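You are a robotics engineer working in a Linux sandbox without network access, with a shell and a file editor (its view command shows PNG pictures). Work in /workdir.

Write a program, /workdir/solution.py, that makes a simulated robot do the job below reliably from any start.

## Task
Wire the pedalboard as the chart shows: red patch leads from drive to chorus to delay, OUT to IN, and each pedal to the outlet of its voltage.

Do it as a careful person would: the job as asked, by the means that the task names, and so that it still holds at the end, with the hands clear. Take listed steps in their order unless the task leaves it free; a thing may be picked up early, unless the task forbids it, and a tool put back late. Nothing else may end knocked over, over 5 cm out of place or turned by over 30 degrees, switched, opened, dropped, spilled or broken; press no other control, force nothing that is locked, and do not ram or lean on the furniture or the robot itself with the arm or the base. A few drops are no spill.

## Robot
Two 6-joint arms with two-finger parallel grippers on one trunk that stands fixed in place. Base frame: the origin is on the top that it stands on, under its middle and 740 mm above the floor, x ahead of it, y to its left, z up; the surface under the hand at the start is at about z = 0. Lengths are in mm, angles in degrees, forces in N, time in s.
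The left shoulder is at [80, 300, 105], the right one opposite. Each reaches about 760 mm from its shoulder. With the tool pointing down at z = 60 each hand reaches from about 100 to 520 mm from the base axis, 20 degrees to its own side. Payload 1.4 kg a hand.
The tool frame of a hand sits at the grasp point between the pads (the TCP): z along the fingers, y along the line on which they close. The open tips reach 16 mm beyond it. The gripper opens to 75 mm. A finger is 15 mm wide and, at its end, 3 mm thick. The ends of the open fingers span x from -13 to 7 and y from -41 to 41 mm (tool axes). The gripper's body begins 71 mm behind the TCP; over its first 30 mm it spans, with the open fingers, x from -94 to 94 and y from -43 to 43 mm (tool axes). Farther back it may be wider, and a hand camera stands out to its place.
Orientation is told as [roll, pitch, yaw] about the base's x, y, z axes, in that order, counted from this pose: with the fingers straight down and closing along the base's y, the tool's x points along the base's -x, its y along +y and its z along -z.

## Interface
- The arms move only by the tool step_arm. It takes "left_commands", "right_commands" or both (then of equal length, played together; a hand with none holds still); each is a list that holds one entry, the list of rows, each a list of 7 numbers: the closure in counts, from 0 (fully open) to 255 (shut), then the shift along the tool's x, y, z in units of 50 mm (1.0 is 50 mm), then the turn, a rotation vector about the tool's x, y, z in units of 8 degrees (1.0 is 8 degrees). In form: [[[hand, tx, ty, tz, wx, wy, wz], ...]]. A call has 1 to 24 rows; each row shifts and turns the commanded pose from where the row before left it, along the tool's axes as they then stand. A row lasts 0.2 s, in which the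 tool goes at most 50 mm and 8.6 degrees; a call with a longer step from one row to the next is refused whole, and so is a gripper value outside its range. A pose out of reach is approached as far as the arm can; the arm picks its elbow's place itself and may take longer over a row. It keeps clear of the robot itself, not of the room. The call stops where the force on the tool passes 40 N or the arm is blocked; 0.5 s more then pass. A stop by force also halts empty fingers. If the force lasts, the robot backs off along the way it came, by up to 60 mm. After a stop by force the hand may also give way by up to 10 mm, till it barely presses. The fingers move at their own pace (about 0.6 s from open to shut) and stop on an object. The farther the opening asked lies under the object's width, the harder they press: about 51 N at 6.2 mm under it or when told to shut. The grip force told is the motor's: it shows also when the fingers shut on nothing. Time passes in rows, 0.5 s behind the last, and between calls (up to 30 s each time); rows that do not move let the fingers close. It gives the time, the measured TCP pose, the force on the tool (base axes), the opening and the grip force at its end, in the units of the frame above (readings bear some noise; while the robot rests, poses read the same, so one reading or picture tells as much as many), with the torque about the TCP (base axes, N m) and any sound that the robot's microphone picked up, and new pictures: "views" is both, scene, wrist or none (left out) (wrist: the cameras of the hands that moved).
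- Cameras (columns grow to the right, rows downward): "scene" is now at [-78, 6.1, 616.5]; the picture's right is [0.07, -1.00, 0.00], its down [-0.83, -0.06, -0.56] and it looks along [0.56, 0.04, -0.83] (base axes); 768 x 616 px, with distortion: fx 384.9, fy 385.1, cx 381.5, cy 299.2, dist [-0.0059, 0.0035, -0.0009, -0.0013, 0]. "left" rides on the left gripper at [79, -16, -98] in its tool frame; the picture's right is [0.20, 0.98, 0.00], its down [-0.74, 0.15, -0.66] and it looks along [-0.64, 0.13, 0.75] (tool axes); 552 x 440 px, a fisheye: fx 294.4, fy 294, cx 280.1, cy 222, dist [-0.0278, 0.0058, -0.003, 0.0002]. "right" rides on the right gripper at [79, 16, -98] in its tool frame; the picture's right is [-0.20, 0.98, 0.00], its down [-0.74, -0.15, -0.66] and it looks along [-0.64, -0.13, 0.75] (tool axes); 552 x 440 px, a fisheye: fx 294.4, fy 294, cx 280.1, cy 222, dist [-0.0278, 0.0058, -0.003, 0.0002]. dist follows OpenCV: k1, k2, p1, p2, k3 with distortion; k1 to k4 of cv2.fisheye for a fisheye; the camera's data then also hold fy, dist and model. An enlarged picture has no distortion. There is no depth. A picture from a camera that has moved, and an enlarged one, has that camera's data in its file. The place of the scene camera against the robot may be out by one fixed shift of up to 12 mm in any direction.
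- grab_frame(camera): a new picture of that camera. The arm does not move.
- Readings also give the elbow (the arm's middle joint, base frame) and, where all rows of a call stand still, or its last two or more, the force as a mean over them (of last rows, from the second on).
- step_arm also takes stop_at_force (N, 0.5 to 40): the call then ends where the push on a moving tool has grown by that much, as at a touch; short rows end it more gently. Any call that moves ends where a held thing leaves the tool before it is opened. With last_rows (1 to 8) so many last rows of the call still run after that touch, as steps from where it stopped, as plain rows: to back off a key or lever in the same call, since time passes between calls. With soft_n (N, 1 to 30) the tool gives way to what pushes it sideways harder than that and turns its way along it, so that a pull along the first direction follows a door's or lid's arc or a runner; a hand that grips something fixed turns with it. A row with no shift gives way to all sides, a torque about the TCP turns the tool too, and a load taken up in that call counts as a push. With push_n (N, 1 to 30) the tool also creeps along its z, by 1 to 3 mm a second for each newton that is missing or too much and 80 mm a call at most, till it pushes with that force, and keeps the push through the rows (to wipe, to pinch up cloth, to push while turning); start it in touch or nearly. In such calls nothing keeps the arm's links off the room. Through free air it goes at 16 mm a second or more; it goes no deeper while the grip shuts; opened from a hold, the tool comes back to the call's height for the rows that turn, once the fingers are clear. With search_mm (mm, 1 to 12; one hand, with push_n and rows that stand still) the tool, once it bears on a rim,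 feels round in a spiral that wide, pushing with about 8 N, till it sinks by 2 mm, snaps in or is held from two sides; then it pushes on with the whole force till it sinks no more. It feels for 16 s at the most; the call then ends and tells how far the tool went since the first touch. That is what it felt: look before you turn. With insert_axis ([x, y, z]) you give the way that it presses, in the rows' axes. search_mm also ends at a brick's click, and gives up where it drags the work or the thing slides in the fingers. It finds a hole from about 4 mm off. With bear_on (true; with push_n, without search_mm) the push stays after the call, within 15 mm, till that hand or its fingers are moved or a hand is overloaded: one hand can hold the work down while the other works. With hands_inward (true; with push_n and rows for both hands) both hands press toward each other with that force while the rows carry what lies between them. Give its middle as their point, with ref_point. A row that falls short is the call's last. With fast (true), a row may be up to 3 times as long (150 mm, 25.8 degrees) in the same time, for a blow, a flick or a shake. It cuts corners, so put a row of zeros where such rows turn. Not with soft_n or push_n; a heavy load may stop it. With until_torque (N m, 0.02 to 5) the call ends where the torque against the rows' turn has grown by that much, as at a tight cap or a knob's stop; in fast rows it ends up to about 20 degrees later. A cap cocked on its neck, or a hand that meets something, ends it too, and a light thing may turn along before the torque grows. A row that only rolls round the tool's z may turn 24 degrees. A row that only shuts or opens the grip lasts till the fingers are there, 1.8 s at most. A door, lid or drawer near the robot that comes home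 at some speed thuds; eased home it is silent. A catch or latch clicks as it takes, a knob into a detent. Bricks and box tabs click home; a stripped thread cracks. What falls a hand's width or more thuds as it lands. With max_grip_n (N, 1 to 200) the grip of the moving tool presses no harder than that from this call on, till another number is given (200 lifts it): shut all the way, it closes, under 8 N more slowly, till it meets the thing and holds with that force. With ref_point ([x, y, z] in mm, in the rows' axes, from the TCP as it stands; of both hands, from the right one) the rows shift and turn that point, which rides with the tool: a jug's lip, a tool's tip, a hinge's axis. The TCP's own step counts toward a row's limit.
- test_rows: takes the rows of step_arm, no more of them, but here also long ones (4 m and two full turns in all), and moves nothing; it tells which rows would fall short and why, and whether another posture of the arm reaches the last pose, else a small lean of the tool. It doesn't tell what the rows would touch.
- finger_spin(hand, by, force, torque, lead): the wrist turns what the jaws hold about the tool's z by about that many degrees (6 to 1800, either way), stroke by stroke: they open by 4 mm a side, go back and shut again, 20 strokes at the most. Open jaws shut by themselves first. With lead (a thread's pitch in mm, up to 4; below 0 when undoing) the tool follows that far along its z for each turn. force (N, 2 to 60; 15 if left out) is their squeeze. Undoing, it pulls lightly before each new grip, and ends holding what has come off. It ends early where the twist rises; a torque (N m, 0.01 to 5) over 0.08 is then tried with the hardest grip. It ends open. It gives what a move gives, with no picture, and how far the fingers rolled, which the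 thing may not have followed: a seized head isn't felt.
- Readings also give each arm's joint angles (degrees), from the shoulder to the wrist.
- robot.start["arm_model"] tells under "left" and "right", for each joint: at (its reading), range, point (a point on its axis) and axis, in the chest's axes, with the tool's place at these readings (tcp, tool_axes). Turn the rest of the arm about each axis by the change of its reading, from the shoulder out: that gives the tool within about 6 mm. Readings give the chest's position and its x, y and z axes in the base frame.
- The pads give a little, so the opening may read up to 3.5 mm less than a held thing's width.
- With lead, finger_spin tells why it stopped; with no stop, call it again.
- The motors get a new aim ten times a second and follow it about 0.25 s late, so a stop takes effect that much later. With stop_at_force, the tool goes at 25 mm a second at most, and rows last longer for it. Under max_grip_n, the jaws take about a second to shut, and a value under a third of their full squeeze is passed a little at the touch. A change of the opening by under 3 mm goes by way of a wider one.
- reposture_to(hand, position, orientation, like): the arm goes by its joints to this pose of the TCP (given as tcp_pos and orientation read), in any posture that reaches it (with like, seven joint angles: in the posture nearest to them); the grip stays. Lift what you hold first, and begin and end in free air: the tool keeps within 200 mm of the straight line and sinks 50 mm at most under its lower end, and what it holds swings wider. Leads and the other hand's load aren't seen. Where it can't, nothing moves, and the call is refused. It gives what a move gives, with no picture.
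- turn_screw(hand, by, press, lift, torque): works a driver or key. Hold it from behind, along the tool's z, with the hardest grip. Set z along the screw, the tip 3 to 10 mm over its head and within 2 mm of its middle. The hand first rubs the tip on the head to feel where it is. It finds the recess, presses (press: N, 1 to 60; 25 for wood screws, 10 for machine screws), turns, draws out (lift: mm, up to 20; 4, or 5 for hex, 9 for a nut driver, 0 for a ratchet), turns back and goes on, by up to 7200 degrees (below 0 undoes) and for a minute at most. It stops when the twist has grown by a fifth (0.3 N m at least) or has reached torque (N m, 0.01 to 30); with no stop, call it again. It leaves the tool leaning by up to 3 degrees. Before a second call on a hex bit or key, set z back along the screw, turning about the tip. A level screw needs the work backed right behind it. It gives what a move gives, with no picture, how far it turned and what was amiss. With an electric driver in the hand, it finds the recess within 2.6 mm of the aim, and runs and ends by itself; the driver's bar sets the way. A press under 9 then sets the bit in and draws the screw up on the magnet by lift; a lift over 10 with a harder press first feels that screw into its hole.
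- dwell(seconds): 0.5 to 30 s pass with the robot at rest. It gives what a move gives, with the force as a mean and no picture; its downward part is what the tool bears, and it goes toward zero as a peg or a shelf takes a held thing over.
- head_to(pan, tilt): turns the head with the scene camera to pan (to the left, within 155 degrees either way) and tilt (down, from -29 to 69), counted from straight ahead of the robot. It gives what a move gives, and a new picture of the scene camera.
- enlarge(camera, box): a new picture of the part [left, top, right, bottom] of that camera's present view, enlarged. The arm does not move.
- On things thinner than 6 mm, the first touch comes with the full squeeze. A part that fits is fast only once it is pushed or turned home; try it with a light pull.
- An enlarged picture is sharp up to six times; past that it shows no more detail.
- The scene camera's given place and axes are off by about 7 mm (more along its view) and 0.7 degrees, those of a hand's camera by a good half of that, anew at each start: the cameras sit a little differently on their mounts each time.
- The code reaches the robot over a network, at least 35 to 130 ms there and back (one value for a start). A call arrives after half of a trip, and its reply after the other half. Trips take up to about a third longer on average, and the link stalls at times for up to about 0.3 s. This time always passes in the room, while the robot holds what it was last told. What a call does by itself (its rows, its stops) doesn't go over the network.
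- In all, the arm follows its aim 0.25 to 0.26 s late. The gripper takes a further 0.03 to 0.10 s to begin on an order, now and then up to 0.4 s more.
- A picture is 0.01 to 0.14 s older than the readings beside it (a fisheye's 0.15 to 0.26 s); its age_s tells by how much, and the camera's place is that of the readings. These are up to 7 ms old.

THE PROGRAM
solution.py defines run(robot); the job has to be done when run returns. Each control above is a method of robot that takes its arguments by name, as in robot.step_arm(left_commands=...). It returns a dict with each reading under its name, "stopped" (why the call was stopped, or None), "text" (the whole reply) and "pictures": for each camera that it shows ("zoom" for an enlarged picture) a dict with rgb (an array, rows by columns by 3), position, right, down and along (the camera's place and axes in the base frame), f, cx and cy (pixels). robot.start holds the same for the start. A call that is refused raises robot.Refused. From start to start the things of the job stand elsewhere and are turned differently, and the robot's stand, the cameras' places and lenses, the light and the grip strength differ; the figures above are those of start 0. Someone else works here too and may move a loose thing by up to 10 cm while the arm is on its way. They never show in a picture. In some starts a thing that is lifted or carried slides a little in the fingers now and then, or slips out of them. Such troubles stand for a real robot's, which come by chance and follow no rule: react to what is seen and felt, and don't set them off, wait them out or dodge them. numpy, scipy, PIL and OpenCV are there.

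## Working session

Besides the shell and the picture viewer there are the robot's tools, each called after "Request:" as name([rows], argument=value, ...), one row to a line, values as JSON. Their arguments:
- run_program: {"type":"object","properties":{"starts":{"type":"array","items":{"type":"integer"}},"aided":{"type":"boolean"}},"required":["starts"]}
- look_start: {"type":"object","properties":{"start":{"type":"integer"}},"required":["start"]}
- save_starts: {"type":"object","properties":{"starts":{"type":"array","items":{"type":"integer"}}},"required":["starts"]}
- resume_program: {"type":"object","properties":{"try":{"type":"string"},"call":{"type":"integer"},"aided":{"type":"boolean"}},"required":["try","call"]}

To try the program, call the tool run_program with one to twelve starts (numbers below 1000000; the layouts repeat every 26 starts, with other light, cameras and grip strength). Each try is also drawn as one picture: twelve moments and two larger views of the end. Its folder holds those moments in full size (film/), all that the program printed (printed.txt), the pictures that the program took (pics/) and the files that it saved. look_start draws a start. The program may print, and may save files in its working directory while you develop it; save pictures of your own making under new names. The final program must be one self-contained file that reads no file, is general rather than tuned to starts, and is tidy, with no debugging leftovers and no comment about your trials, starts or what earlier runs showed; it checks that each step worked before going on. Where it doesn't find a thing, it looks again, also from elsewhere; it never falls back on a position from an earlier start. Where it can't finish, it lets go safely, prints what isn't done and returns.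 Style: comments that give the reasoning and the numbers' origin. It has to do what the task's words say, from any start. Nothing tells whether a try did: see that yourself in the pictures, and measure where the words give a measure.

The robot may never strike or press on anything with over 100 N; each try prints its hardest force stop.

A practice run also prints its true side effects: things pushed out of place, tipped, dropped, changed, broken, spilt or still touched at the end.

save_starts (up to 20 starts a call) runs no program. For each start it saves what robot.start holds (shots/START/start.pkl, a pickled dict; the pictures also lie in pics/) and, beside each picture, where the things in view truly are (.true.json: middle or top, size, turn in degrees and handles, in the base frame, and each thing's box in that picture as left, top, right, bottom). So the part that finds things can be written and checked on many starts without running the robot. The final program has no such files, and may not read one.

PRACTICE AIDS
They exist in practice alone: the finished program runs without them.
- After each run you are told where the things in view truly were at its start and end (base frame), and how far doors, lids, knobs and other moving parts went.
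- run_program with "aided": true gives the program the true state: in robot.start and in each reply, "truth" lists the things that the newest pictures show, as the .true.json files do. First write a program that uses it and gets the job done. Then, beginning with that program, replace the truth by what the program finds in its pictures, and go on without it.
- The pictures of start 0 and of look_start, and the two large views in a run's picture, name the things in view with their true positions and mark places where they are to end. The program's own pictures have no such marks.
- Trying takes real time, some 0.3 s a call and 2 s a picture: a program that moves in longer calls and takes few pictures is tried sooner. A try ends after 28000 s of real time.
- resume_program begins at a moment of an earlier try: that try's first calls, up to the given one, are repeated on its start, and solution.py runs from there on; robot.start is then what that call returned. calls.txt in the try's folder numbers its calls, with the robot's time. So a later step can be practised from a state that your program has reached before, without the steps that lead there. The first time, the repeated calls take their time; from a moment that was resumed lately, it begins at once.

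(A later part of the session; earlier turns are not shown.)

View /workdir/v/a.png

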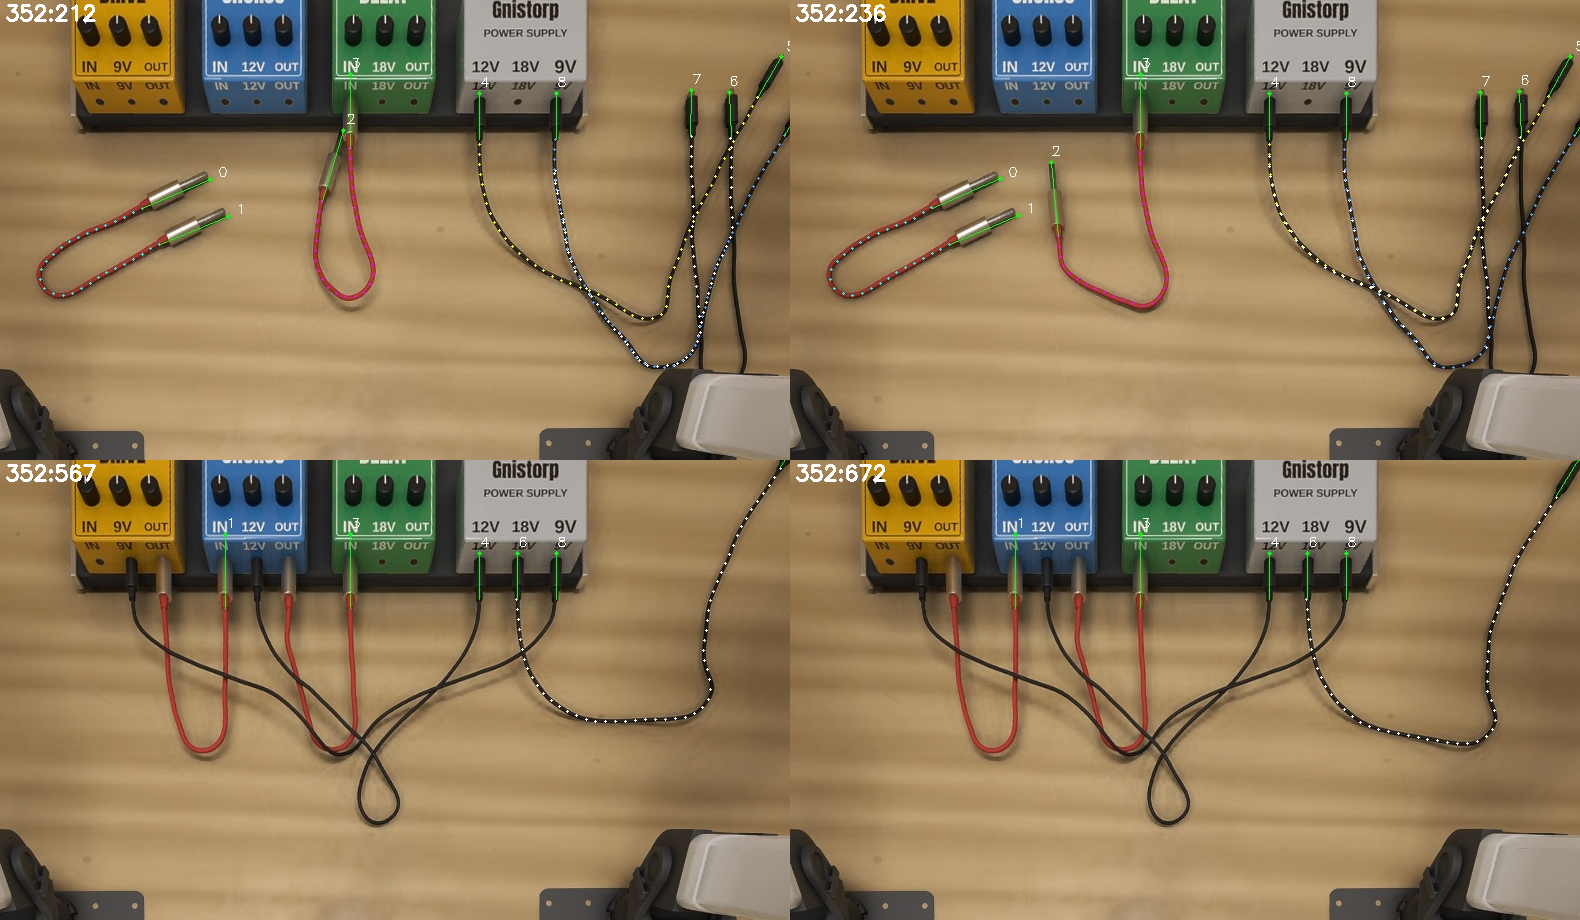

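```bash
cd /workdir; wc -l src/*.py; cat src/70_hand.py
```

```text
   143 src/10_view.py
   192 src/20_board.py
   305 src/30_arm.py
   147 src/40_plug.py
   332 src/50_table.py
   227 src/60_bench.py
   398 src/70_hand.py
   335 src/80_plan.py
   359 src/90_job.py
  2438 total
# ---------------------------------------------------------------------------------------------
# What a hand does with a plug or a cable
# ---------------------------------------------------------------------------------------------
HOVER = 24.0                                      # fingertips over the table for a close look: 10 above a plug
CARRY = 70.0                                      # a carried plug's height: the fingers clear plugged ones by 17
LIFT = 50.0                                       # the least by which an arm must be able to rise from a grip
HANG = BARREL.cable + 2 * BARREL.length - BARREL.grips[0]      # a power lead, from the fingertips to its other tip
TOP = HANG + 100                                  # held this high, it hangs clear of the knobs
HOISTING = np.linspace(130, HANG - 15, 12)        # the hand's heights as it raises a lead
# The hand's heights as it lets a lead down. At first it draws the tip over the table, to stop its swing and aim it.
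PAYING_OUT = np.r_[HANG - 15, HANG - 15, np.linspace(HANG - 30, CARRY, 18)]
FLEX = 0.3                                        # mm that the readings run ahead for each newton of push
SKEW = 3.5                                        # mm more on each side for pads that stand 25 degrees askew
FINGER = 22.5                                     # a finger leaning 20 degrees meets a box this far ahead of CORNER


def fingers_at(point, yaw, pitch):
    """The tool's pose with its fingertips' corners at this point."""
    return tool_pose(point, yaw, pitch) @ Pose(p=-CORNER)


def grip_on(kind, s, pitch, reverse=False):
    """A lying plug's pose in tool axes, with the fingertips on the table s mm behind its tip."""
    return fingers_at(np.zeros(3), 180 * reverse, pitch).inv() @ plug_pose([s, 0, kind.radius], 0)


def opening_for(radius):
    return 2 * radius + 10                        # 5 mm a side: twice the error after a close look


def raised(pose, z):
    return Pose(pose.R, pose.p * [1, 1, 0] + z * Z)


def above(arm, tool, z):
    """The pose raised to this height, or as far as the arm reaches there."""
    return next((raised(tool, h) for h in np.arange(z, tool.p[2], -10) if arm.slack(raised(tool, h)) > 1), tool)


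def check_arrival(arm, goal, stopped):
    miss = goal.minus(arm.pose)
    if stopped and (stopped != "out of reach" or np.linalg.norm(miss[:3]) > 8):
        raise Setback(f"the {arm.side} arm was stopped ({stopped})")
    if np.linalg.norm(miss[:3]) > 20 or np.linalg.norm(miss[3:]) > 7:     # friction leaves up to 14 mm and 3 degrees
        print("   held back", miss)
        arm.move(arm.pose, free=False)            # give way, or it would spring off once it lets go
        raise Setback(f"the {arm.side} arm was held back")


def go(arm, *goals, **options):
    """A move through free air."""
    check_arrival(arm, goals[-1], arm.move(*goals, **options))


def draw(arm, *goals):
    """A move with a lead in the hand, checked every 25 mm. The soft arm yields about 3 mm for each
    newton, so a snag shows before the pull is at the 10 N that draw a plug out of its socket."""
    for q in arm.way_through(goals, 25):
        check_arrival(arm, arm.pose_at(q), arm.play(arm.rows_along([q])))


def come_over(arm, tool):
    """Bring the empty hand to just above a pose, from well above the knobs."""
    go(arm, above(arm, tool, 125), tool.shifted(HOVER * Z), speed=45, rest=2)


def come_down(arm, tool, *heights):
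    """Lower the fingers by short steps to these heights over a pose on the table. Aimed 1 mm into
    the table, the soft joints rest them on it with a few newtons."""
    for height in heights:
        if arm.creep(tool.shifted(height * Z)):
            raise Setback(f"the {arm.side} arm was stopped on its way down")
        print("   down", height, arm.pose.minus(tool.shifted(height * Z)), arm.force)


def check_hold(arm, radius):
    """The pads give, so the opening reads up to 3 mm under the width of what they hold."""
    if not -3.2 < arm.gap - 2 * radius < 0.5:
        raise Setback(f"the {arm.side} hand holds {arm.gap:.1f} mm instead of {2 * radius:.1f}")


def enclose(arm, tool, kind, askew):
    """Bring the fingers down round a lying plug. Returns whether they got there, rather than onto it.
    They close to just over its width while they are still above any cable on the table, and so
    sweep none in. If they press already, there is a cable on the plug."""
    come_down(arm, tool, HOVER - 5, HOVER - 8, 6.5)
    arm.holding = True
    arm.grip(2 * kind.radius + 1 + (2 * SKEW + 2) * askew)
    print("   round", arm.gap, arm.squeeze)
    if arm.squeeze > 7:
        raise Setback(f"there is more than the {kind.name} plug between the fingers")
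    come_down(arm, tool, -1)
    return arm.pose.p[2] - tool.p[2] < 5.5


def grasp(arm, kind):
    arm.holding = True
    arm.grip(0)
    check_hold(arm, kind.radius)


def pinch(arm, kind):
    """Take a cable lightly, with the fingers asked to go 2 mm under its width: the full squeeze
    would press it into the pads."""
    arm.holding = True
    arm.grip(2 * kind.cable_radius - 2)
    print("   pinch", arm.gap, arm.squeeze)
    if arm.squeeze < 3.5 or arm.gap > 2 * kind.cable_radius + 0.8:
        raise Setback(f"the {arm.side} hand doesn't feel one {kind.name} cable")


def close_look(arm, kind, guess, sigma, wider=None):
    """The plug's pose in an enlarged picture of the hand camera. Clear outlines score over 0.5.
    wider: the spread for a second search, as a plug that rests on cables can lie askew."""
    view = arm.zoom(guess([0 * X, -kind.length * X]))
    plug, strength = fit_plug(view, kind, guess, sigma, arm.pose, arm.gap)
    if wider and strength < 0.45:
        other, better = fit_plug(view, kind, guess, wider, arm.pose, arm.gap)
        print("   wider", round(strength, 2), round(better, 2))
        if better > max(0.4, strength + 0.08):
            plug, strength = other, better
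    print("   fit", round(strength, 2), guess.R.T @ (plug(-kind.back * X) - guess(-kind.back * X)), guess.R.T @ plug.minus(guess)[3:])
    note("fit", view=view.pose, kind=kind.name, guess=guess, plug=plug, tool=arm.pose, gap=arm.gap, sigma=sigma)
    if strength < 0.3:
        raise Setback(f"the {kind.name} plug isn't where it should be")
    return plug


def find_cable(arm, kind, tool):
    """How far to the side of the fingertips' place a cable lies. Red and black are both dark in
    green; the best line of a cable's width counts, the nearer the better."""
    centre, step, r = tool(CORNER) + kind.cable_radius * Z, 0.4, kind.cable_radius
    view = arm.zoom(centre + np.outer([-20, 20], tool.R[:, 1]))
    offsets, best = np.arange(-40, 41) * step, (0.35, None)
    for angle in range(-24, 25, 8):
        aside = about(Z, angle) @ tool.R[:, 1]
        green = np.nan_to_num(view.sample(grid(centre, aside, np.cross(Z, aside), 16, 7, step))[..., 1])
        dark = ramp(green / (np.percentile(green, 80) + 1), 0.75, 0.45).mean(0)
        band = np.convolve(dark, np.abs(offsets) < r, "same") * step / (2 * r)
        flanks = np.interp(offsets + np.array([[-2 * r - 1], [2 * r + 1]]), offsets, band)
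        score = band - 0.3 * flanks.sum(0) - (offsets / 22) ** 2 - (angle / 80) ** 2
        if score.max() > best[0]:
            best = score.max(), offsets[score.argmax()] * aside
    print("   cable at", best)
    if best[1] is None:
        raise Setback(f"the {kind.name} cable isn't where it should be")
    return best[1]


def let_go(arm):
    """Open just enough and rise straight up."""
    arm.grip(min(arm.gap + 9, OPEN) if arm.holding else arm.opening)
    arm.holding = False
    tool = arm.pose
    arm.move(above(arm, tool, tool.p[2] + 20), above(arm, tool, max(tool.p[2] + 25, 120)), speed=30, rest=0)


def tilted(kind, plug, rise):
    """A plug's pose, turned about its middle to point this many degrees upwards."""
    ahead = (kind.pin + kind.body / 2) * X
    R = about(Z, heading(plug.R[:, 0])) @ about(Y, -rise)
    return Pose(R, plug(-ahead) + R @ ahead)


def pick(bench, arm, end, tool, held, height):
    """Take a lying plug and lift it to a height. Its cable may hold its tail up, and the hand then
    leans with it as far as it can. Returns its pose in tool axes, as near to `held` as that allows."""
    kind, plug, opening = end.kind, end.seen.pose, arm.opening
    swing = plug.inv() @ tool @ held              # how the closing fingers will turn it
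    come_over(arm, tool)
    for again in (True, False):
        plug = close_look(arm, kind, plug, [5, 5, 2.5, 2, 6], [8, 8, 6, 10, 16])
        rise = np.degrees(np.arcsin(plug.R[2, 0]))
        rise *= abs(rise) > 7                     # less is the fit's own error
        plug = tilted(kind, plug, rise)
        tools = [tilted(kind, plug, share * rise) @ swing @ held.inv() for share in (1, 0.7, 0.4, 0)]
        tool = next((t for t in tools if arm.slack(t) > 2 and bench.room(t, arm.opening) > 1), tools[-1])
        end.stirred = end.mate.stirred = True
        if rise:                                  # no table keeps it between the fingers, so reach 8 mm under its axis
            tool = tool.shifted(-np.clip(tool(CORNER)[2], 0, 8 - kind.radius) * Z)
            print("   tilted", rise, tool.minus(tools[0]))
            go(arm, tool.shifted((HOVER + 5) * Z), speed=15)
        if enclose(arm, tool, kind, abs(swing.R[1, 0]) > 0.1) or not again:
            break
        arm.grip(opening)
        go(arm, arm.pose.shifted(15 * Z), tool.shifted(HOVER * Z), speed=15, rest=2)
    grasp(arm, kind)
    # Near the board it may lie under the deck or a plugged plug, so draw it out low first.
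    x, y, _ = plug([0 * X, -kind.length * X]).T
    out = tool.shifted([-max(0, x.max() + 48) * (np.abs(y).min() < BOARD[1][1] and x.min() < 0), 0, 5])
    draw(arm, tool.shifted(3 * Z), out, above(arm, out, tool.p[2] + height))
    print("   gap", arm.gap)
    check_hold(arm, kind.radius)
    return tool.inv() @ plug @ swing


def lay(arm, end, held, spot, via=()):
    """Put the held plug down at a spot, without a drop."""
    tool = spot.pose @ held.inv()
    draw(arm, *[plug @ held.inv() for plug in via], tool.shifted(LIFT * Z))
    check_hold(arm, end.kind.radius)
    arm.move(tool.shifted(10 * Z), tool, speed=15, free=False)
    end.places, end.laid = [spot], True
    let_go(arm)


def tow(arm, end, tool, goal):
    """Pinch a lead's cable and draw it low over the table, so that the plug follows from under
    whatever lies on it. 15 mm clears other cables and plugs."""
    come_over(arm, tool)
    tool = tool.shifted(find_cable(arm, end.kind, tool))
    end.stirred = end.mate.stirred = True
    come_down(arm, tool, HOVER - 5, HOVER - 8)
    for height in (-2, -5, -8):                   # till the table holds it back: far out, the model errs by 5 mm
        come_down(arm, tool, height)
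        if arm.pose.p[2] > tool.p[2] + height + 2.5:
            break
    pinch(arm, end.kind)
    draw(arm, tool.shifted(15 * Z), goal.shifted((15 + tool(CORNER)[2]) * Z), goal.shifted(3 * Z))
    print("   towed", arm.gap, arm.pose.minus(goal), arm.force)
    let_go(arm)


def aloft(arm, points, z):
    """The tool's poses with the fingertips this high over points. It heads away from the shoulder,
    and the higher it is the more it pitches up, as the arm's reach demands."""
    points = np.asarray(points, float)
    z = np.broadcast_to(z, points.shape[:-1])
    yaw = heading((points - arm.base(arm.chain.points[0])[:2]).T)
    return fingers_at(points @ [X, Y] + z[..., None] * Z, yaw, np.interp(z, (160, 290, TOP), (20, 45, 125)))


def glide(arm, point, z):
    """A move that starts and ends gently. It lasts for three swings of the hanging lead, and so adds
    next to none. It bends round the shoulder, near which the arm would have to swing too fast."""
    shoulder, start, t = arm.base(arm.chain.points[0])[:2], arm.pose_at(arm.aim)(CORNER), np.linspace(0, 1, 23)
    way = start + np.outer(t - np.sin(2 * np.pi * t) / (2 * np.pi), [*point, z] - start)
    out = np.linalg.norm(way[:, :2] - shoulder, axis=1, keepdims=True)
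    points = shoulder + unit(way[:, :2] - shoulder) * np.maximum(out, min(out[0, 0], out[-1, 0], 260))
    go(arm, *[aloft(arm, p, h) for p, h in zip(points[1:], way[1:, 2])], speed=49, free=False)


def hoist(arm, end, point):
    """Raise the held plug over a point till its whole lead hangs free of all the others. A free
    lead bends the soft wrist by under 2 degrees; each newton of pull adds about one."""
    for z in HOISTING:
        tool = aloft(arm, point, z)
        go(arm, tool, speed=25, free=False)
        print("   up", round(z), tool.minus(arm.pose), arm.gap)
        if np.linalg.norm(tool.minus(arm.pose)[3:]) > 4:
            end.caught = end.mate.caught = True
            raise Setback(f"the {end.kind.name} lead is caught")
    glide(arm, point, TOP)
    check_hold(arm, end.kind.radius)


def pay_out(arm, end, path):
    """Let the hanging lead down along a path. Its other plug comes to lie at the start, pointing away from it."""
    glide(arm, path[0], TOP)
    glide(arm, path[0], PAYING_OUT[0])
    go(arm, *[aloft(arm, point, z) for point, z in zip(path[1:-1], PAYING_OUT[1:-1])], speed=22, rest=0)
    check_hold(arm, end.kind.radius)


class Plugging:
    """A plug in the hand on its way into a socket, steered by the hand camera."""

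    def __init__(self, bench, arm, end, socket, held):
        self.bench, self.arm, self.end, self.socket, self.held = bench, arm, end, socket, held
        self.kind, self.mouth = end.kind, Pose(p=SOCKETS[socket] + MOUTH)
        self.error = np.zeros(6)                  # the plug's true pose against the arm's model of it
        self.misjudged = np.zeros(3)              # where the camera shows the plug, against where it is

    def tool_at(self, depth, aside=np.zeros(3)):
        return self.mouth.shifted(depth * X + aside).nudged(-self.error) @ self.held.inv()

    def felt(self):
        """The tip's place against the socket's mouth, by the readings."""
        return (self.arm.pose @ self.held).p + self.error[:3] - self.mouth.p

    def seen(self, learn=False):
        """The same by the camera, which also brings the error up to date."""
        arm, tool = self.arm, self.bench.sight(self.arm)
        if tool is None:
            raise Setback("the hand camera doesn't find the board where it was")
        if learn and np.linalg.norm(tool.p - arm.pose.p) < 8:
            arm.learn(tool @ arm.mount)
        self.error = (tool @ self.held).shifted(-self.misjudged).minus(arm.pose @ self.held)
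        print("   tip", (tool @ self.held).minus(self.mouth), arm.force, arm.gap)
        return self.felt()

    def pushing(self, depth, force, speed):
        way = self.arm.way_through([self.tool_at(depth + FLEX * force)], speed)
        return self.arm.rows_along(way, (force * X, self.held.p))

    def look_at_grip(self):
        """See how the plug really sits in the fingers."""
        arm = self.arm
        check_hold(arm, self.kind.radius)
        self.held = arm.pose.inv() @ close_look(arm, self.kind, arm.pose @ self.held, [3.5, 0.8, 2, 4, 1.5])
        if -self.held.inv()(CORNER)[0] < 0.6 * self.kind.home + FINGER:       # from there it can be pushed on
            raise Setback("the grip is too near the tip for the plug to go in")

    def approach(self, via, height):
        """Come down before the socket, once the board is seen to be still in its place."""
        arm, rise = self.arm, (height - SOCKET_Z) * Z
        depth = next((d for d in (-28, -22) if arm.room(self.tool_at(d, rise)) > 10), -16)
        draw(arm, *[plug @ self.held.inv() for plug in via], self.tool_at(depth, rise))
        arm.play(arm.still(1))
        check_hold(arm, self.kind.radius)
        self.seen()
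        go(arm, self.tool_at(-16), rest=2)

    def set_in(self):
        """Set the tip into the mouth; its chamfer finds the hole from 2 mm off. The push comes
        only then, as in free air the wrist would carry the tip upwards."""
        arm = self.arm
        self.look_at_grip()
        self.seen(learn=True)
        go(arm, self.tool_at(-13), self.tool_at(-9), speed=6, rest=2)
        self.seen()
        for step in range(5):
            depth = self.felt()[0]
            if depth > -3:                        # no room left to line up in
                go(arm, self.tool_at(-12), self.tool_at(-9), speed=6)
            arm.creep(self.tool_at(max(self.felt()[0] + 1.5, -6)), 6)
            print("   before", self.felt())
            if np.linalg.norm(self.felt()[1:]) < 0.7 + 0.15 * step:
                break
        arm.creep(self.tool_at(3), 4)
        print("   touched", self.felt())
        arm.play(self.pushing(3.5, 2, 3) + arm.still(2))
        print("   entered", self.felt())

    def press(self):
        """Push till the plug snaps home. The aim sweeps ahead at a steady force, which keeps the
        wrist from bending and jamming the pin. Over 16 N the board would slide. Between the pushes
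        the arm relaxes, which lets a tip on the rim slide in. Returns the depth that it gets to."""
        arm, kind, depth = self.arm, self.kind, self.felt()[0]
        self.end.socket, self.end.seen, self.end.home = self.socket, None, False
        for k, force in enumerate(kind.forces):
            arm.play(self.pushing(depth - 1, force, 4) + self.pushing(kind.home + 1, force, 2.2) + arm.still(1))
            heard = arm.heard
            print("   pushed", force, self.felt(), arm.force, arm.heard)
            arm.play(self.pushing(min(self.felt()[0] - FLEX * force, kind.home), 0, 4) + arm.still(1))
            depth = kind.home if "snap" in heard + arm.heard else self.seen()[0]
            self.end.home = depth > kind.home - 0.7
            if self.end.home or depth < (0.5, 3.5, 3.5)[k]:
                break
        return depth

    def insert(self):
        """Bring the plug from before its socket into it, and let go."""
        for _ in range(3):
            self.set_in()
            depth = self.press()
            if depth >= 3.5:
                return let_go(self.arm)
            # The tip stands on the face, so whatever depth the camera showed was its own error,
            # which lies along its line of sight.
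            self.end.socket = None
            ray = self.mouth.p - (self.arm.pose @ self.arm.mount).p
            self.misjudged = self.misjudged + np.clip(depth, -2.5, 2.5) * ray / ray[0]
            print("   on the rim", depth, self.misjudged)
            go(self.arm, self.tool_at(-16), speed=8, rest=2, free=False)
        raise Setback(f"the {self.kind.name} plug doesn't enter its socket")

    def take_again(self, depth):
        """Take hold of a plug that sits part of the way in its socket."""
        arm = self.arm
        arm.opening = opening_for(self.kind.radius)
        come_over(arm, self.tool_at(depth))
        self.seen()
        try:
            plug = close_look(arm, self.kind, self.tool_at(depth) @ self.held, [4, 1, 1, 2, 2])
        except Setback:
            self.end.unplug()
            raise
        tool = plug @ self.held.inv()
        go(arm, tool.shifted(HOVER * Z), tool, speed=12)
        grasp(arm, self.kind)

    def pull_out(self):
        """Draw the plug straight out of its socket, and lift it."""
        arm, self.end.home = self.arm, False
        self.take_again(self.kind.home)
        for force in (4, 8, 12):                  # no more than it takes, as the arm springs back when it comes
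            arm.play(self.pushing(self.kind.home, -force, 4) + self.pushing(-25, -force, 2.5) + arm.still(1))
            print("   pulled", self.felt(), arm.force, arm.heard)
            if self.felt()[0] < -15:
                self.end.unplug()
                go(arm, self.tool_at(-28), self.tool_at(-28, (CARRY - SOCKET_Z) * Z), speed=15, free=False)
                return check_hold(arm, self.kind.radius)
        arm.move(arm.pose, free=False)
        let_go(arm)
        raise Setback(f"the {self.kind.name} plug doesn't come out")
```

```bash
cd /workdir; cat src/30_arm.py
```

```text
# ---------------------------------------------------------------------------------------------
# The arms
# ---------------------------------------------------------------------------------------------
JOINTS = [0, 1, 3, 4, 5, 6]                       # the third of the seven readings is no joint
UPRIGHT = np.array([0, 0, 0, 0, 90, 0.0])
DOWN = np.diag([-1.0, 1.0, -1.0])                 # the tool's axes at orientation [0, 0, 0]
OPEN = 75.0
STIFFNESS = np.array([80, 80, 80, 10, 10, 10.0])  # N m per radian: read torque against the joints' lag
PLINTH = 91.0                                     # the robot's foot reaches this far ahead
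ELBOW = 78.0                                      # the forearm stands out 60 mm from the elbow's middle; and a margin
# Balls round the fingers, the gripper and its camera (x, y, z in tool axes, radius). With the
# shapes in Arm.room they are fitted to what test_rows tells of the robot's body, to within 10 mm.
HULL = np.array([(0, 0, -31, 39), (-47, 0, -88, 65), (85, 0, -99, 22.0)])


class Setback(Exception):
    """A step didn't work. The hand lets go safely, and the job goes on from a fresh look."""


def tool_pose(p, yaw=0.0, pitch=0.0, roll=0.0):
    """The tool heading along yaw, its fingers pitched that way, and rolled about that heading."""
    return Pose(about(Z, yaw) @ about(X, roll) @ about(Y, -pitch) @ DOWN, p)


class Chain:
    """An arm's kinematics from robot.start["arm_model"], in the base frame: a swing about the
    upright, three pitch joints, and a wrist whose last two axes meet."""

    def __init__(self, start, side):
        model, chest = start["arm_model"][side], np.array(start["chest position"])
        self.rest, self.limits = np.array(model["at"])[JOINTS], np.array(model["range"])[JOINTS]
        self.points, self.axes = np.array(model["point"])[JOINTS] + chest, unit(np.array(model["axis"])[JOINTS])
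        self.tool = Pose(np.array(model["tool_axes"]).T, model["tcp"] + chest)
        # Stretched upright, the arm lies in one plane with all axes along the base's. That rids
        # the model of its rounding, so that the closed solution below is exact.
        tool, axes, points = self.frames(UPRIGHT)
        points[:, 1] = tool.p[1] = points[0, 1]
        self.rest, self.axes, self.points, self.tool = UPRIGHT, np.round(axes), points, Pose(np.round(tool.R), tool.p)
        wrist = np.r_[points[5, :2], points[4, 2]]
        self.wrist = self.tool.inv()(wrist)
        self.links = np.diff([*points[:4], wrist], axis=0) @ [1, 0, 1j]          # as complex numbers in that plane
        self.limits[2, 0] = np.angle(self.links[2] / self.links[1], deg=True) + 10      # never quite straight

    def frames(self, q):
        """The tool's pose, and each joint's axis and a point on it."""
        R, t, axes, points = np.eye(3), np.zeros(3), [], []
        for axis, point, step in zip(self.axes, self.points, turn(self.axes * (q - self.rest)[:, None])):
            axes.append(R @ axis)
            points.append(R @ point + t)
            t, R = t + R @ (point - step @ point), R @ step
        return Pose(R, t) @ self.tool, np.array(axes), np.array(points)

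    def pose(self, q):
        return self.frames(q)[0]

    def solve(self, goal):
        """Joint angles for a pose, or for a stack of poses. Too far off, the arm points that way."""
        foot, upper, fore, hand = self.links
        x, y, z = np.moveaxis(goal.R @ self.wrist + goal.p - self.points[0], -1, 0)
        swing = np.arctan2(y, x)
        R = about(Z, -np.degrees(swing)) @ goal.R @ self.tool.R.T
        pitch = np.arctan2(R[..., 0, 2], R[..., 2, 2]) % (2 * np.pi)
        span = np.hypot(x, y) + 1j * z - foot - hand * np.exp(-1j * pitch)
        bend = (abs(span) ** 2 - abs(upper) ** 2 - abs(fore) ** 2) / (2 * abs(upper * fore))
        elbow = np.arccos(np.clip(bend, -1, 1)) + np.angle(fore / upper)
        shoulder = np.angle((upper + fore * np.exp(-1j * elbow)) / span)
        q = np.stack([swing, shoulder, elbow, pitch - shoulder - elbow, -np.arcsin(R[..., 1, 2].clip(-1, 1)),
                      np.arctan2(R[..., 1, 0], R[..., 1, 1])], -1)
        return UPRIGHT + np.degrees(q) * self.axes.sum(1)

    def elbow(self, q):
        swing, shoulder = np.moveaxis(((q - UPRIGHT) * self.axes.sum(1))[..., :2], -1, 0)
        out = (self.links[0] + self.links[1] * np.exp(-1j * np.radians(shoulder)))[..., None]
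        return self.points[0] + out.real * about(Z, swing)[..., 0] + out.imag * Z

    def slack(self, q):
        """Degrees left to the nearest joint limit."""
        return np.minimum(q - self.limits[:, 0], self.limits[:, 1] - q).min(-1)


class Arm:
    """One arm, moved in the board's frame.

    The readings are those of the motors, so the true pose is modelled as the read joints plus an
    offset each, on a base that stands a little off; every sight of the board refines both.
    Friction lets each joint rest up to `lag` degrees behind its command, so commands lead by
    that much in the direction of travel."""

    def __init__(self, robot, side):
        self.robot, self.side, self.base, self.other = robot, side, Pose(), None
        self.chain = Chain(robot.start, side)
        self.out = 1 if side == "left" else -1
        self.berth = tool_pose([310, 330 * self.out, 260], 7 * self.out, 35)      # out of the scene camera's way
        self.lag = np.array([0.35, 0.82, 0.87, 0.6, 0.58, 0.5])        # both refined by every free move
        self.bias = np.array([0, -0.25, -0.08, -0.1, 0, 0])
        self.wall = -900.0                        # y of the wall on the right
        self.errors = np.zeros(9)                 # six joint offsets, then the base's shift
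        self.sights = []
        self.opening, self.holding, self.parked, self.adrift = OPEN, False, False, False
        self.take(robot.start)
        self.restart()
        self.lens = View(robot.start["pictures"][side])
        self.mount = self.read.inv() @ self.lens.told

    def restart(self):
        self.command, self.aim = self.read, self.q
        self.lead = self.load = self.trim = np.zeros(6)

    def take(self, reply):
        """Note a reply's readings. Joints come from the pose, which is told more finely."""
        get = lambda name: np.array(reply[f"{self.side}_{name}"], float)
        self.read = Pose(Rotation.from_euler("xyz", get("orientation"), degrees=True).as_matrix() @ DOWN,
                         get("tcp_pos"))
        self.q = self.chain.solve(self.read)
        self.gap, self.squeeze = float(get("finger_gap")), float(get("finger_force"))
        self.force = self.base.R @ get("force")  #DEV
        self.reply = reply

    def pose_at(self, q, errors=None):
        errors = self.errors if errors is None else errors
        return self.base @ self.chain.pose(q + errors[:6]).shifted(errors[6:])

    @property
    def pose(self):
        return self.pose_at(self.q)

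    def joints_for(self, pose):
        """The readings at which the tool truly has this pose."""
        return self.chain.solve((self.base.inv() @ pose).shifted(-self.errors[6:])) - self.errors[:6]

    def room(self, pose):
        """How far the hand is from the head's post, the shoulders and the plinth, and the elbow from the wall."""
        tool = (self.base.inv() @ pose).shifted(-self.errors[6:])
        x, y, z = np.moveaxis(HULL[:, :3] @ np.swapaxes(tool.R, -1, -2) + tool.p[..., None, :], -1, 0)
        shoulder = np.hypot(np.hypot(x - 76, np.abs(y) - 300), np.maximum(z - 104, 0))
        body = np.min([np.hypot(x, y) - 21, shoulder - 56, np.maximum(x - PLINTH, z - 62)], 0) - HULL[:, 3]
        elbow = self.base(self.chain.elbow(self.chain.solve(tool)) + self.errors[6:])
        return np.minimum(body.min(-1), elbow[..., 1] - ELBOW - self.wall)

    def slack(self, pose):
        """Degrees left to the nearest joint limit. A want of room counts in the same way, and so does a
        wrist near the axis of the arm's swing, where a small step would take half a turn."""
        x, y, _ = np.moveaxis(pose.R @ self.chain.wrist + pose.p - self.base(self.chain.points[0]), -1, 0)
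        return np.min([self.chain.slack(self.joints_for(pose)), self.room(pose) / 2 + 6, np.hypot(x, y) / 2 - 15], 0)

    def clears(self, tools):
        """Does the robot find no fault with going through these poses, from above the first?"""
        goals = [self.command] + [self.chain.pose(self.joints_for(tool)) for tool in (tools[0].shifted(50 * Z), *tools)]
        steps = [a.inv() @ b for a, b in zip(goals, goals[1:])]
        rows = [[0, *map(float, step.p / 50), *map(float, turn_of(step.R) / 8)] for step in steps]
        text = self.robot.test_rows(**{self.side + "_commands": [rows]})["text"]
        return "robot's body" not in text and "other arm" not in text

    def learn(self, camera):
        """Refit the errors to all true camera poses seen so far (each good to 1 mm, 0.4 degrees)."""
        self.sights.append((self.q, self.base.inv() @ camera))
        self.refit()

    def refit(self):
        prior = np.array([1, 1, 1, 2, 2, 3, 12, 12, 3.0])

        def misses(errors):
            return np.concatenate([(self.pose_at(q, errors) @ self.mount).minus(self.base @ seen)
                                   / [1, 1, 1, 0.4, 0.4, 0.4] for q, seen in self.sights] + [errors / prior])
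        self.errors = least_squares(misses, self.errors, loss="soft_l1", max_nfev=8).x

    def rows_to(self, goal):
        """Rows that take the command to a base-frame pose, within a row's 50 mm and 8.6 degrees."""
        step = self.command.inv() @ goal
        spin = turn_of(step.R)
        n = int(max(1, np.ceil(np.linalg.norm(step.p) / 49), np.ceil(np.linalg.norm(spin) / 8.5)))
        self.command = goal
        return [[self.closure(), *(turn(spin * k / n).T @ step.p / n / 50), *(spin / n / 8)] for k in range(n)]

    def closure(self):
        return round(255 * (1 - self.opening / OPEN))

    def still(self, n):
        return [[self.closure(), 0, 0, 0, 0, 0, 0]] * n

    def play(self, rows):
        """Run rows, 24 to a call. Returns why the arm stopped early, or None."""
        self.heard = ""
        for k in range(0, len(rows), 24):
            part = [[float(x) for x in row] for row in rows[k:k + 24]]
            reply = self.robot.step_arm(**{self.side + "_commands": [part]})
            self.take(reply)
            self.heard += str(reply.get("heard", ""))
            if reply["stopped"]:
                for arm in (self, self.other):    # a stop leaves both commands about where the arms are
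                    arm.take(reply)
                    arm.restart()
                self.adrift = True
                return reply["stopped"]
            if "out of reach" in reply["text"]:
                print("   short:", [l for l in reply["text"].split("\n") if "out of reach" in l])
                self.reset_command()
                return "out of reach"
        return None

    def reset_command(self):
        """Rows add up, so a stop or a row that fell short leaves the command off by an unknown
        amount, which grows with the way travelled. Set it anew, to where the arm is. An arm that
        has got into another posture than the one that Chain solves for goes to its berth instead,
        in steps that are short enough for reposture_to."""
        joints = np.array(self.reply[self.side + "_joint angles"])[JOINTS]
        usual = np.abs(joints - self.q).max() < 30
        self.restart()
        try:
            for q in [self.q] if usual else np.linspace(joints, self.chain.solve(self.berth), 5)[1:]:
                pose = self.chain.pose(q)
                angles = Rotation.from_matrix(pose.R @ DOWN).as_euler("xyz", degrees=True)
                self.take(self.robot.reposture_to(hand=self.side, position=pose.p.tolist(),
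                                                  orientation=angles.tolist(), like=np.insert(q, 2, 0).tolist()))
                self.command, self.aim = pose, q
            self.adrift = False
        except self.robot.Refused:
            print("   refused")
            self.adrift = True

    def give(self, q, force, point):
        """How far (degrees) the soft joints give when the tool pushes with `force` at `point`."""
        pose, axes, points = self.chain.frames(q)
        return np.degrees(np.cross(axes, pose(point) - points) @ (self.base.R.T @ force) / 1000 / STIFFNESS)

    def way_through(self, goals, speed):
        """Joint angles along straight lines through poses, `speed` mm apart."""
        path = [self.aim]
        if np.linalg.norm(goals[-1].p - self.pose_at(self.aim).p) > 50:
            self.trim = np.zeros(6)
        least = min(14, self.room(self.pose_at(self.aim)), self.room(goals[-1])) - 1

        def kept_off(pose):                       # the way bends forwards, where there is more room
            return next((p for p in (pose.shifted(d * X) for d in range(0, 150, 3)) if self.room(p) > least), pose)

        for goal in map(kept_off, goals):
            q0, p0 = path[-1], self.pose_at(path[-1]).p
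            q1 = self.joints_for(goal)
            if self.chain.slack(q1) < 0:
                raise Setback(f"the {self.side} arm can't reach")
            n = int(max(1, np.ceil(np.linalg.norm(goal.p - p0) / speed), np.ceil(np.abs(q1 - q0).max() / 7)))
            for t in np.arange(1, n + 1) / n:     # turning as the joints would keeps within their limits
                blend = q0 + t * (q1 - q0)
                q = self.joints_for(kept_off(Pose(self.pose_at(blend).R, p0 + t * (goal.p - p0))))
                path.append(blend if self.chain.slack(q) < 1 else q)
        return path[1:]

    def rows_along(self, way, push=None):
        """push: a force and its point (tool axes) that the tool is to exert at the end."""
        path = [self.aim, *way]
        load = np.zeros(6) if push is None else self.give(path[-1], *push)
        path += [path[-1]] * int(np.abs(load - self.load).max() / 4 + 2 - len(path))
        rows = []
        for before, q, part in zip(path, path[1:], np.linspace(self.load, load, len(path))[1:]):
            self.lead = np.where(np.abs(q - before) > 0.04, np.sign(q - before), self.lead)
            command = q + part + self.lead * self.lag + self.bias + self.trim
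            rows += self.rows_to(self.chain.pose(np.clip(command, *(self.chain.limits + [0.7, -0.7]).T)))
        self.aim, self.load, self.parked = path[-1], load, False
        return rows

    def move(self, *goals, speed=35.0, rest=1, free=True):
        """Go through poses and rest for some rows. Where a free move ends tells of the friction."""
        first = self.q
        stopped = self.play(self.rows_along(self.way_through(goals, speed)) + self.still(rest))
        if free and rest and not stopped:
            miss = ((self.aim - first) * self.lead > 0.5) * np.clip(self.aim - self.q, -0.3, 0.3)
            self.lag += 0.15 * miss * self.lead
            self.bias += 0.25 * miss
        return stopped

    def creep(self, goal, speed=12.0):
        """A short move that starts from where the joints have really come to rest. The friction is
        the same a few millimetres on, so this ends much nearer its goal than a long move does."""
        lag = self.chain.solve(self.command) - self.q - self.load
        self.aim, self.trim = self.q, np.clip(lag - self.lead * self.lag - self.bias, -1.5, 1.5)
        return self.move(goal, speed=speed, free=False)

    def grip(self, opening):
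        self.opening = opening
        self.play(self.still(2))

    def park(self):
        """Go to the berth. The fingers open as wide as they do for a plug, since test_rows reckons
        with them as they are."""
        if not self.parked:
            self.opening = 36
            self.move(self.base @ self.berth, speed=48, rest=0)
            self.parked = True
        if self.adrift:
            self.reset_command()

    def view(self):
        """The hand camera's picture, with the pose that the arm's model gives it."""
        view = View(self.robot.grab_frame(camera=self.side)["pictures"][self.side])
        view.pose = self.pose @ self.mount
        return view

    def zoom(self, points):
        """An enlarged picture of these points, with the pose that the arm's model gives it."""
        self.lens.pose = self.pose @ self.mount
        px = self.lens.pixels(points)
        size = max(110, np.ptp(px, axis=0).max() + 50)
        return enlarged(self.robot, self.side, self.lens, (px.min(0) + px.max(0)) / 2, size)
```

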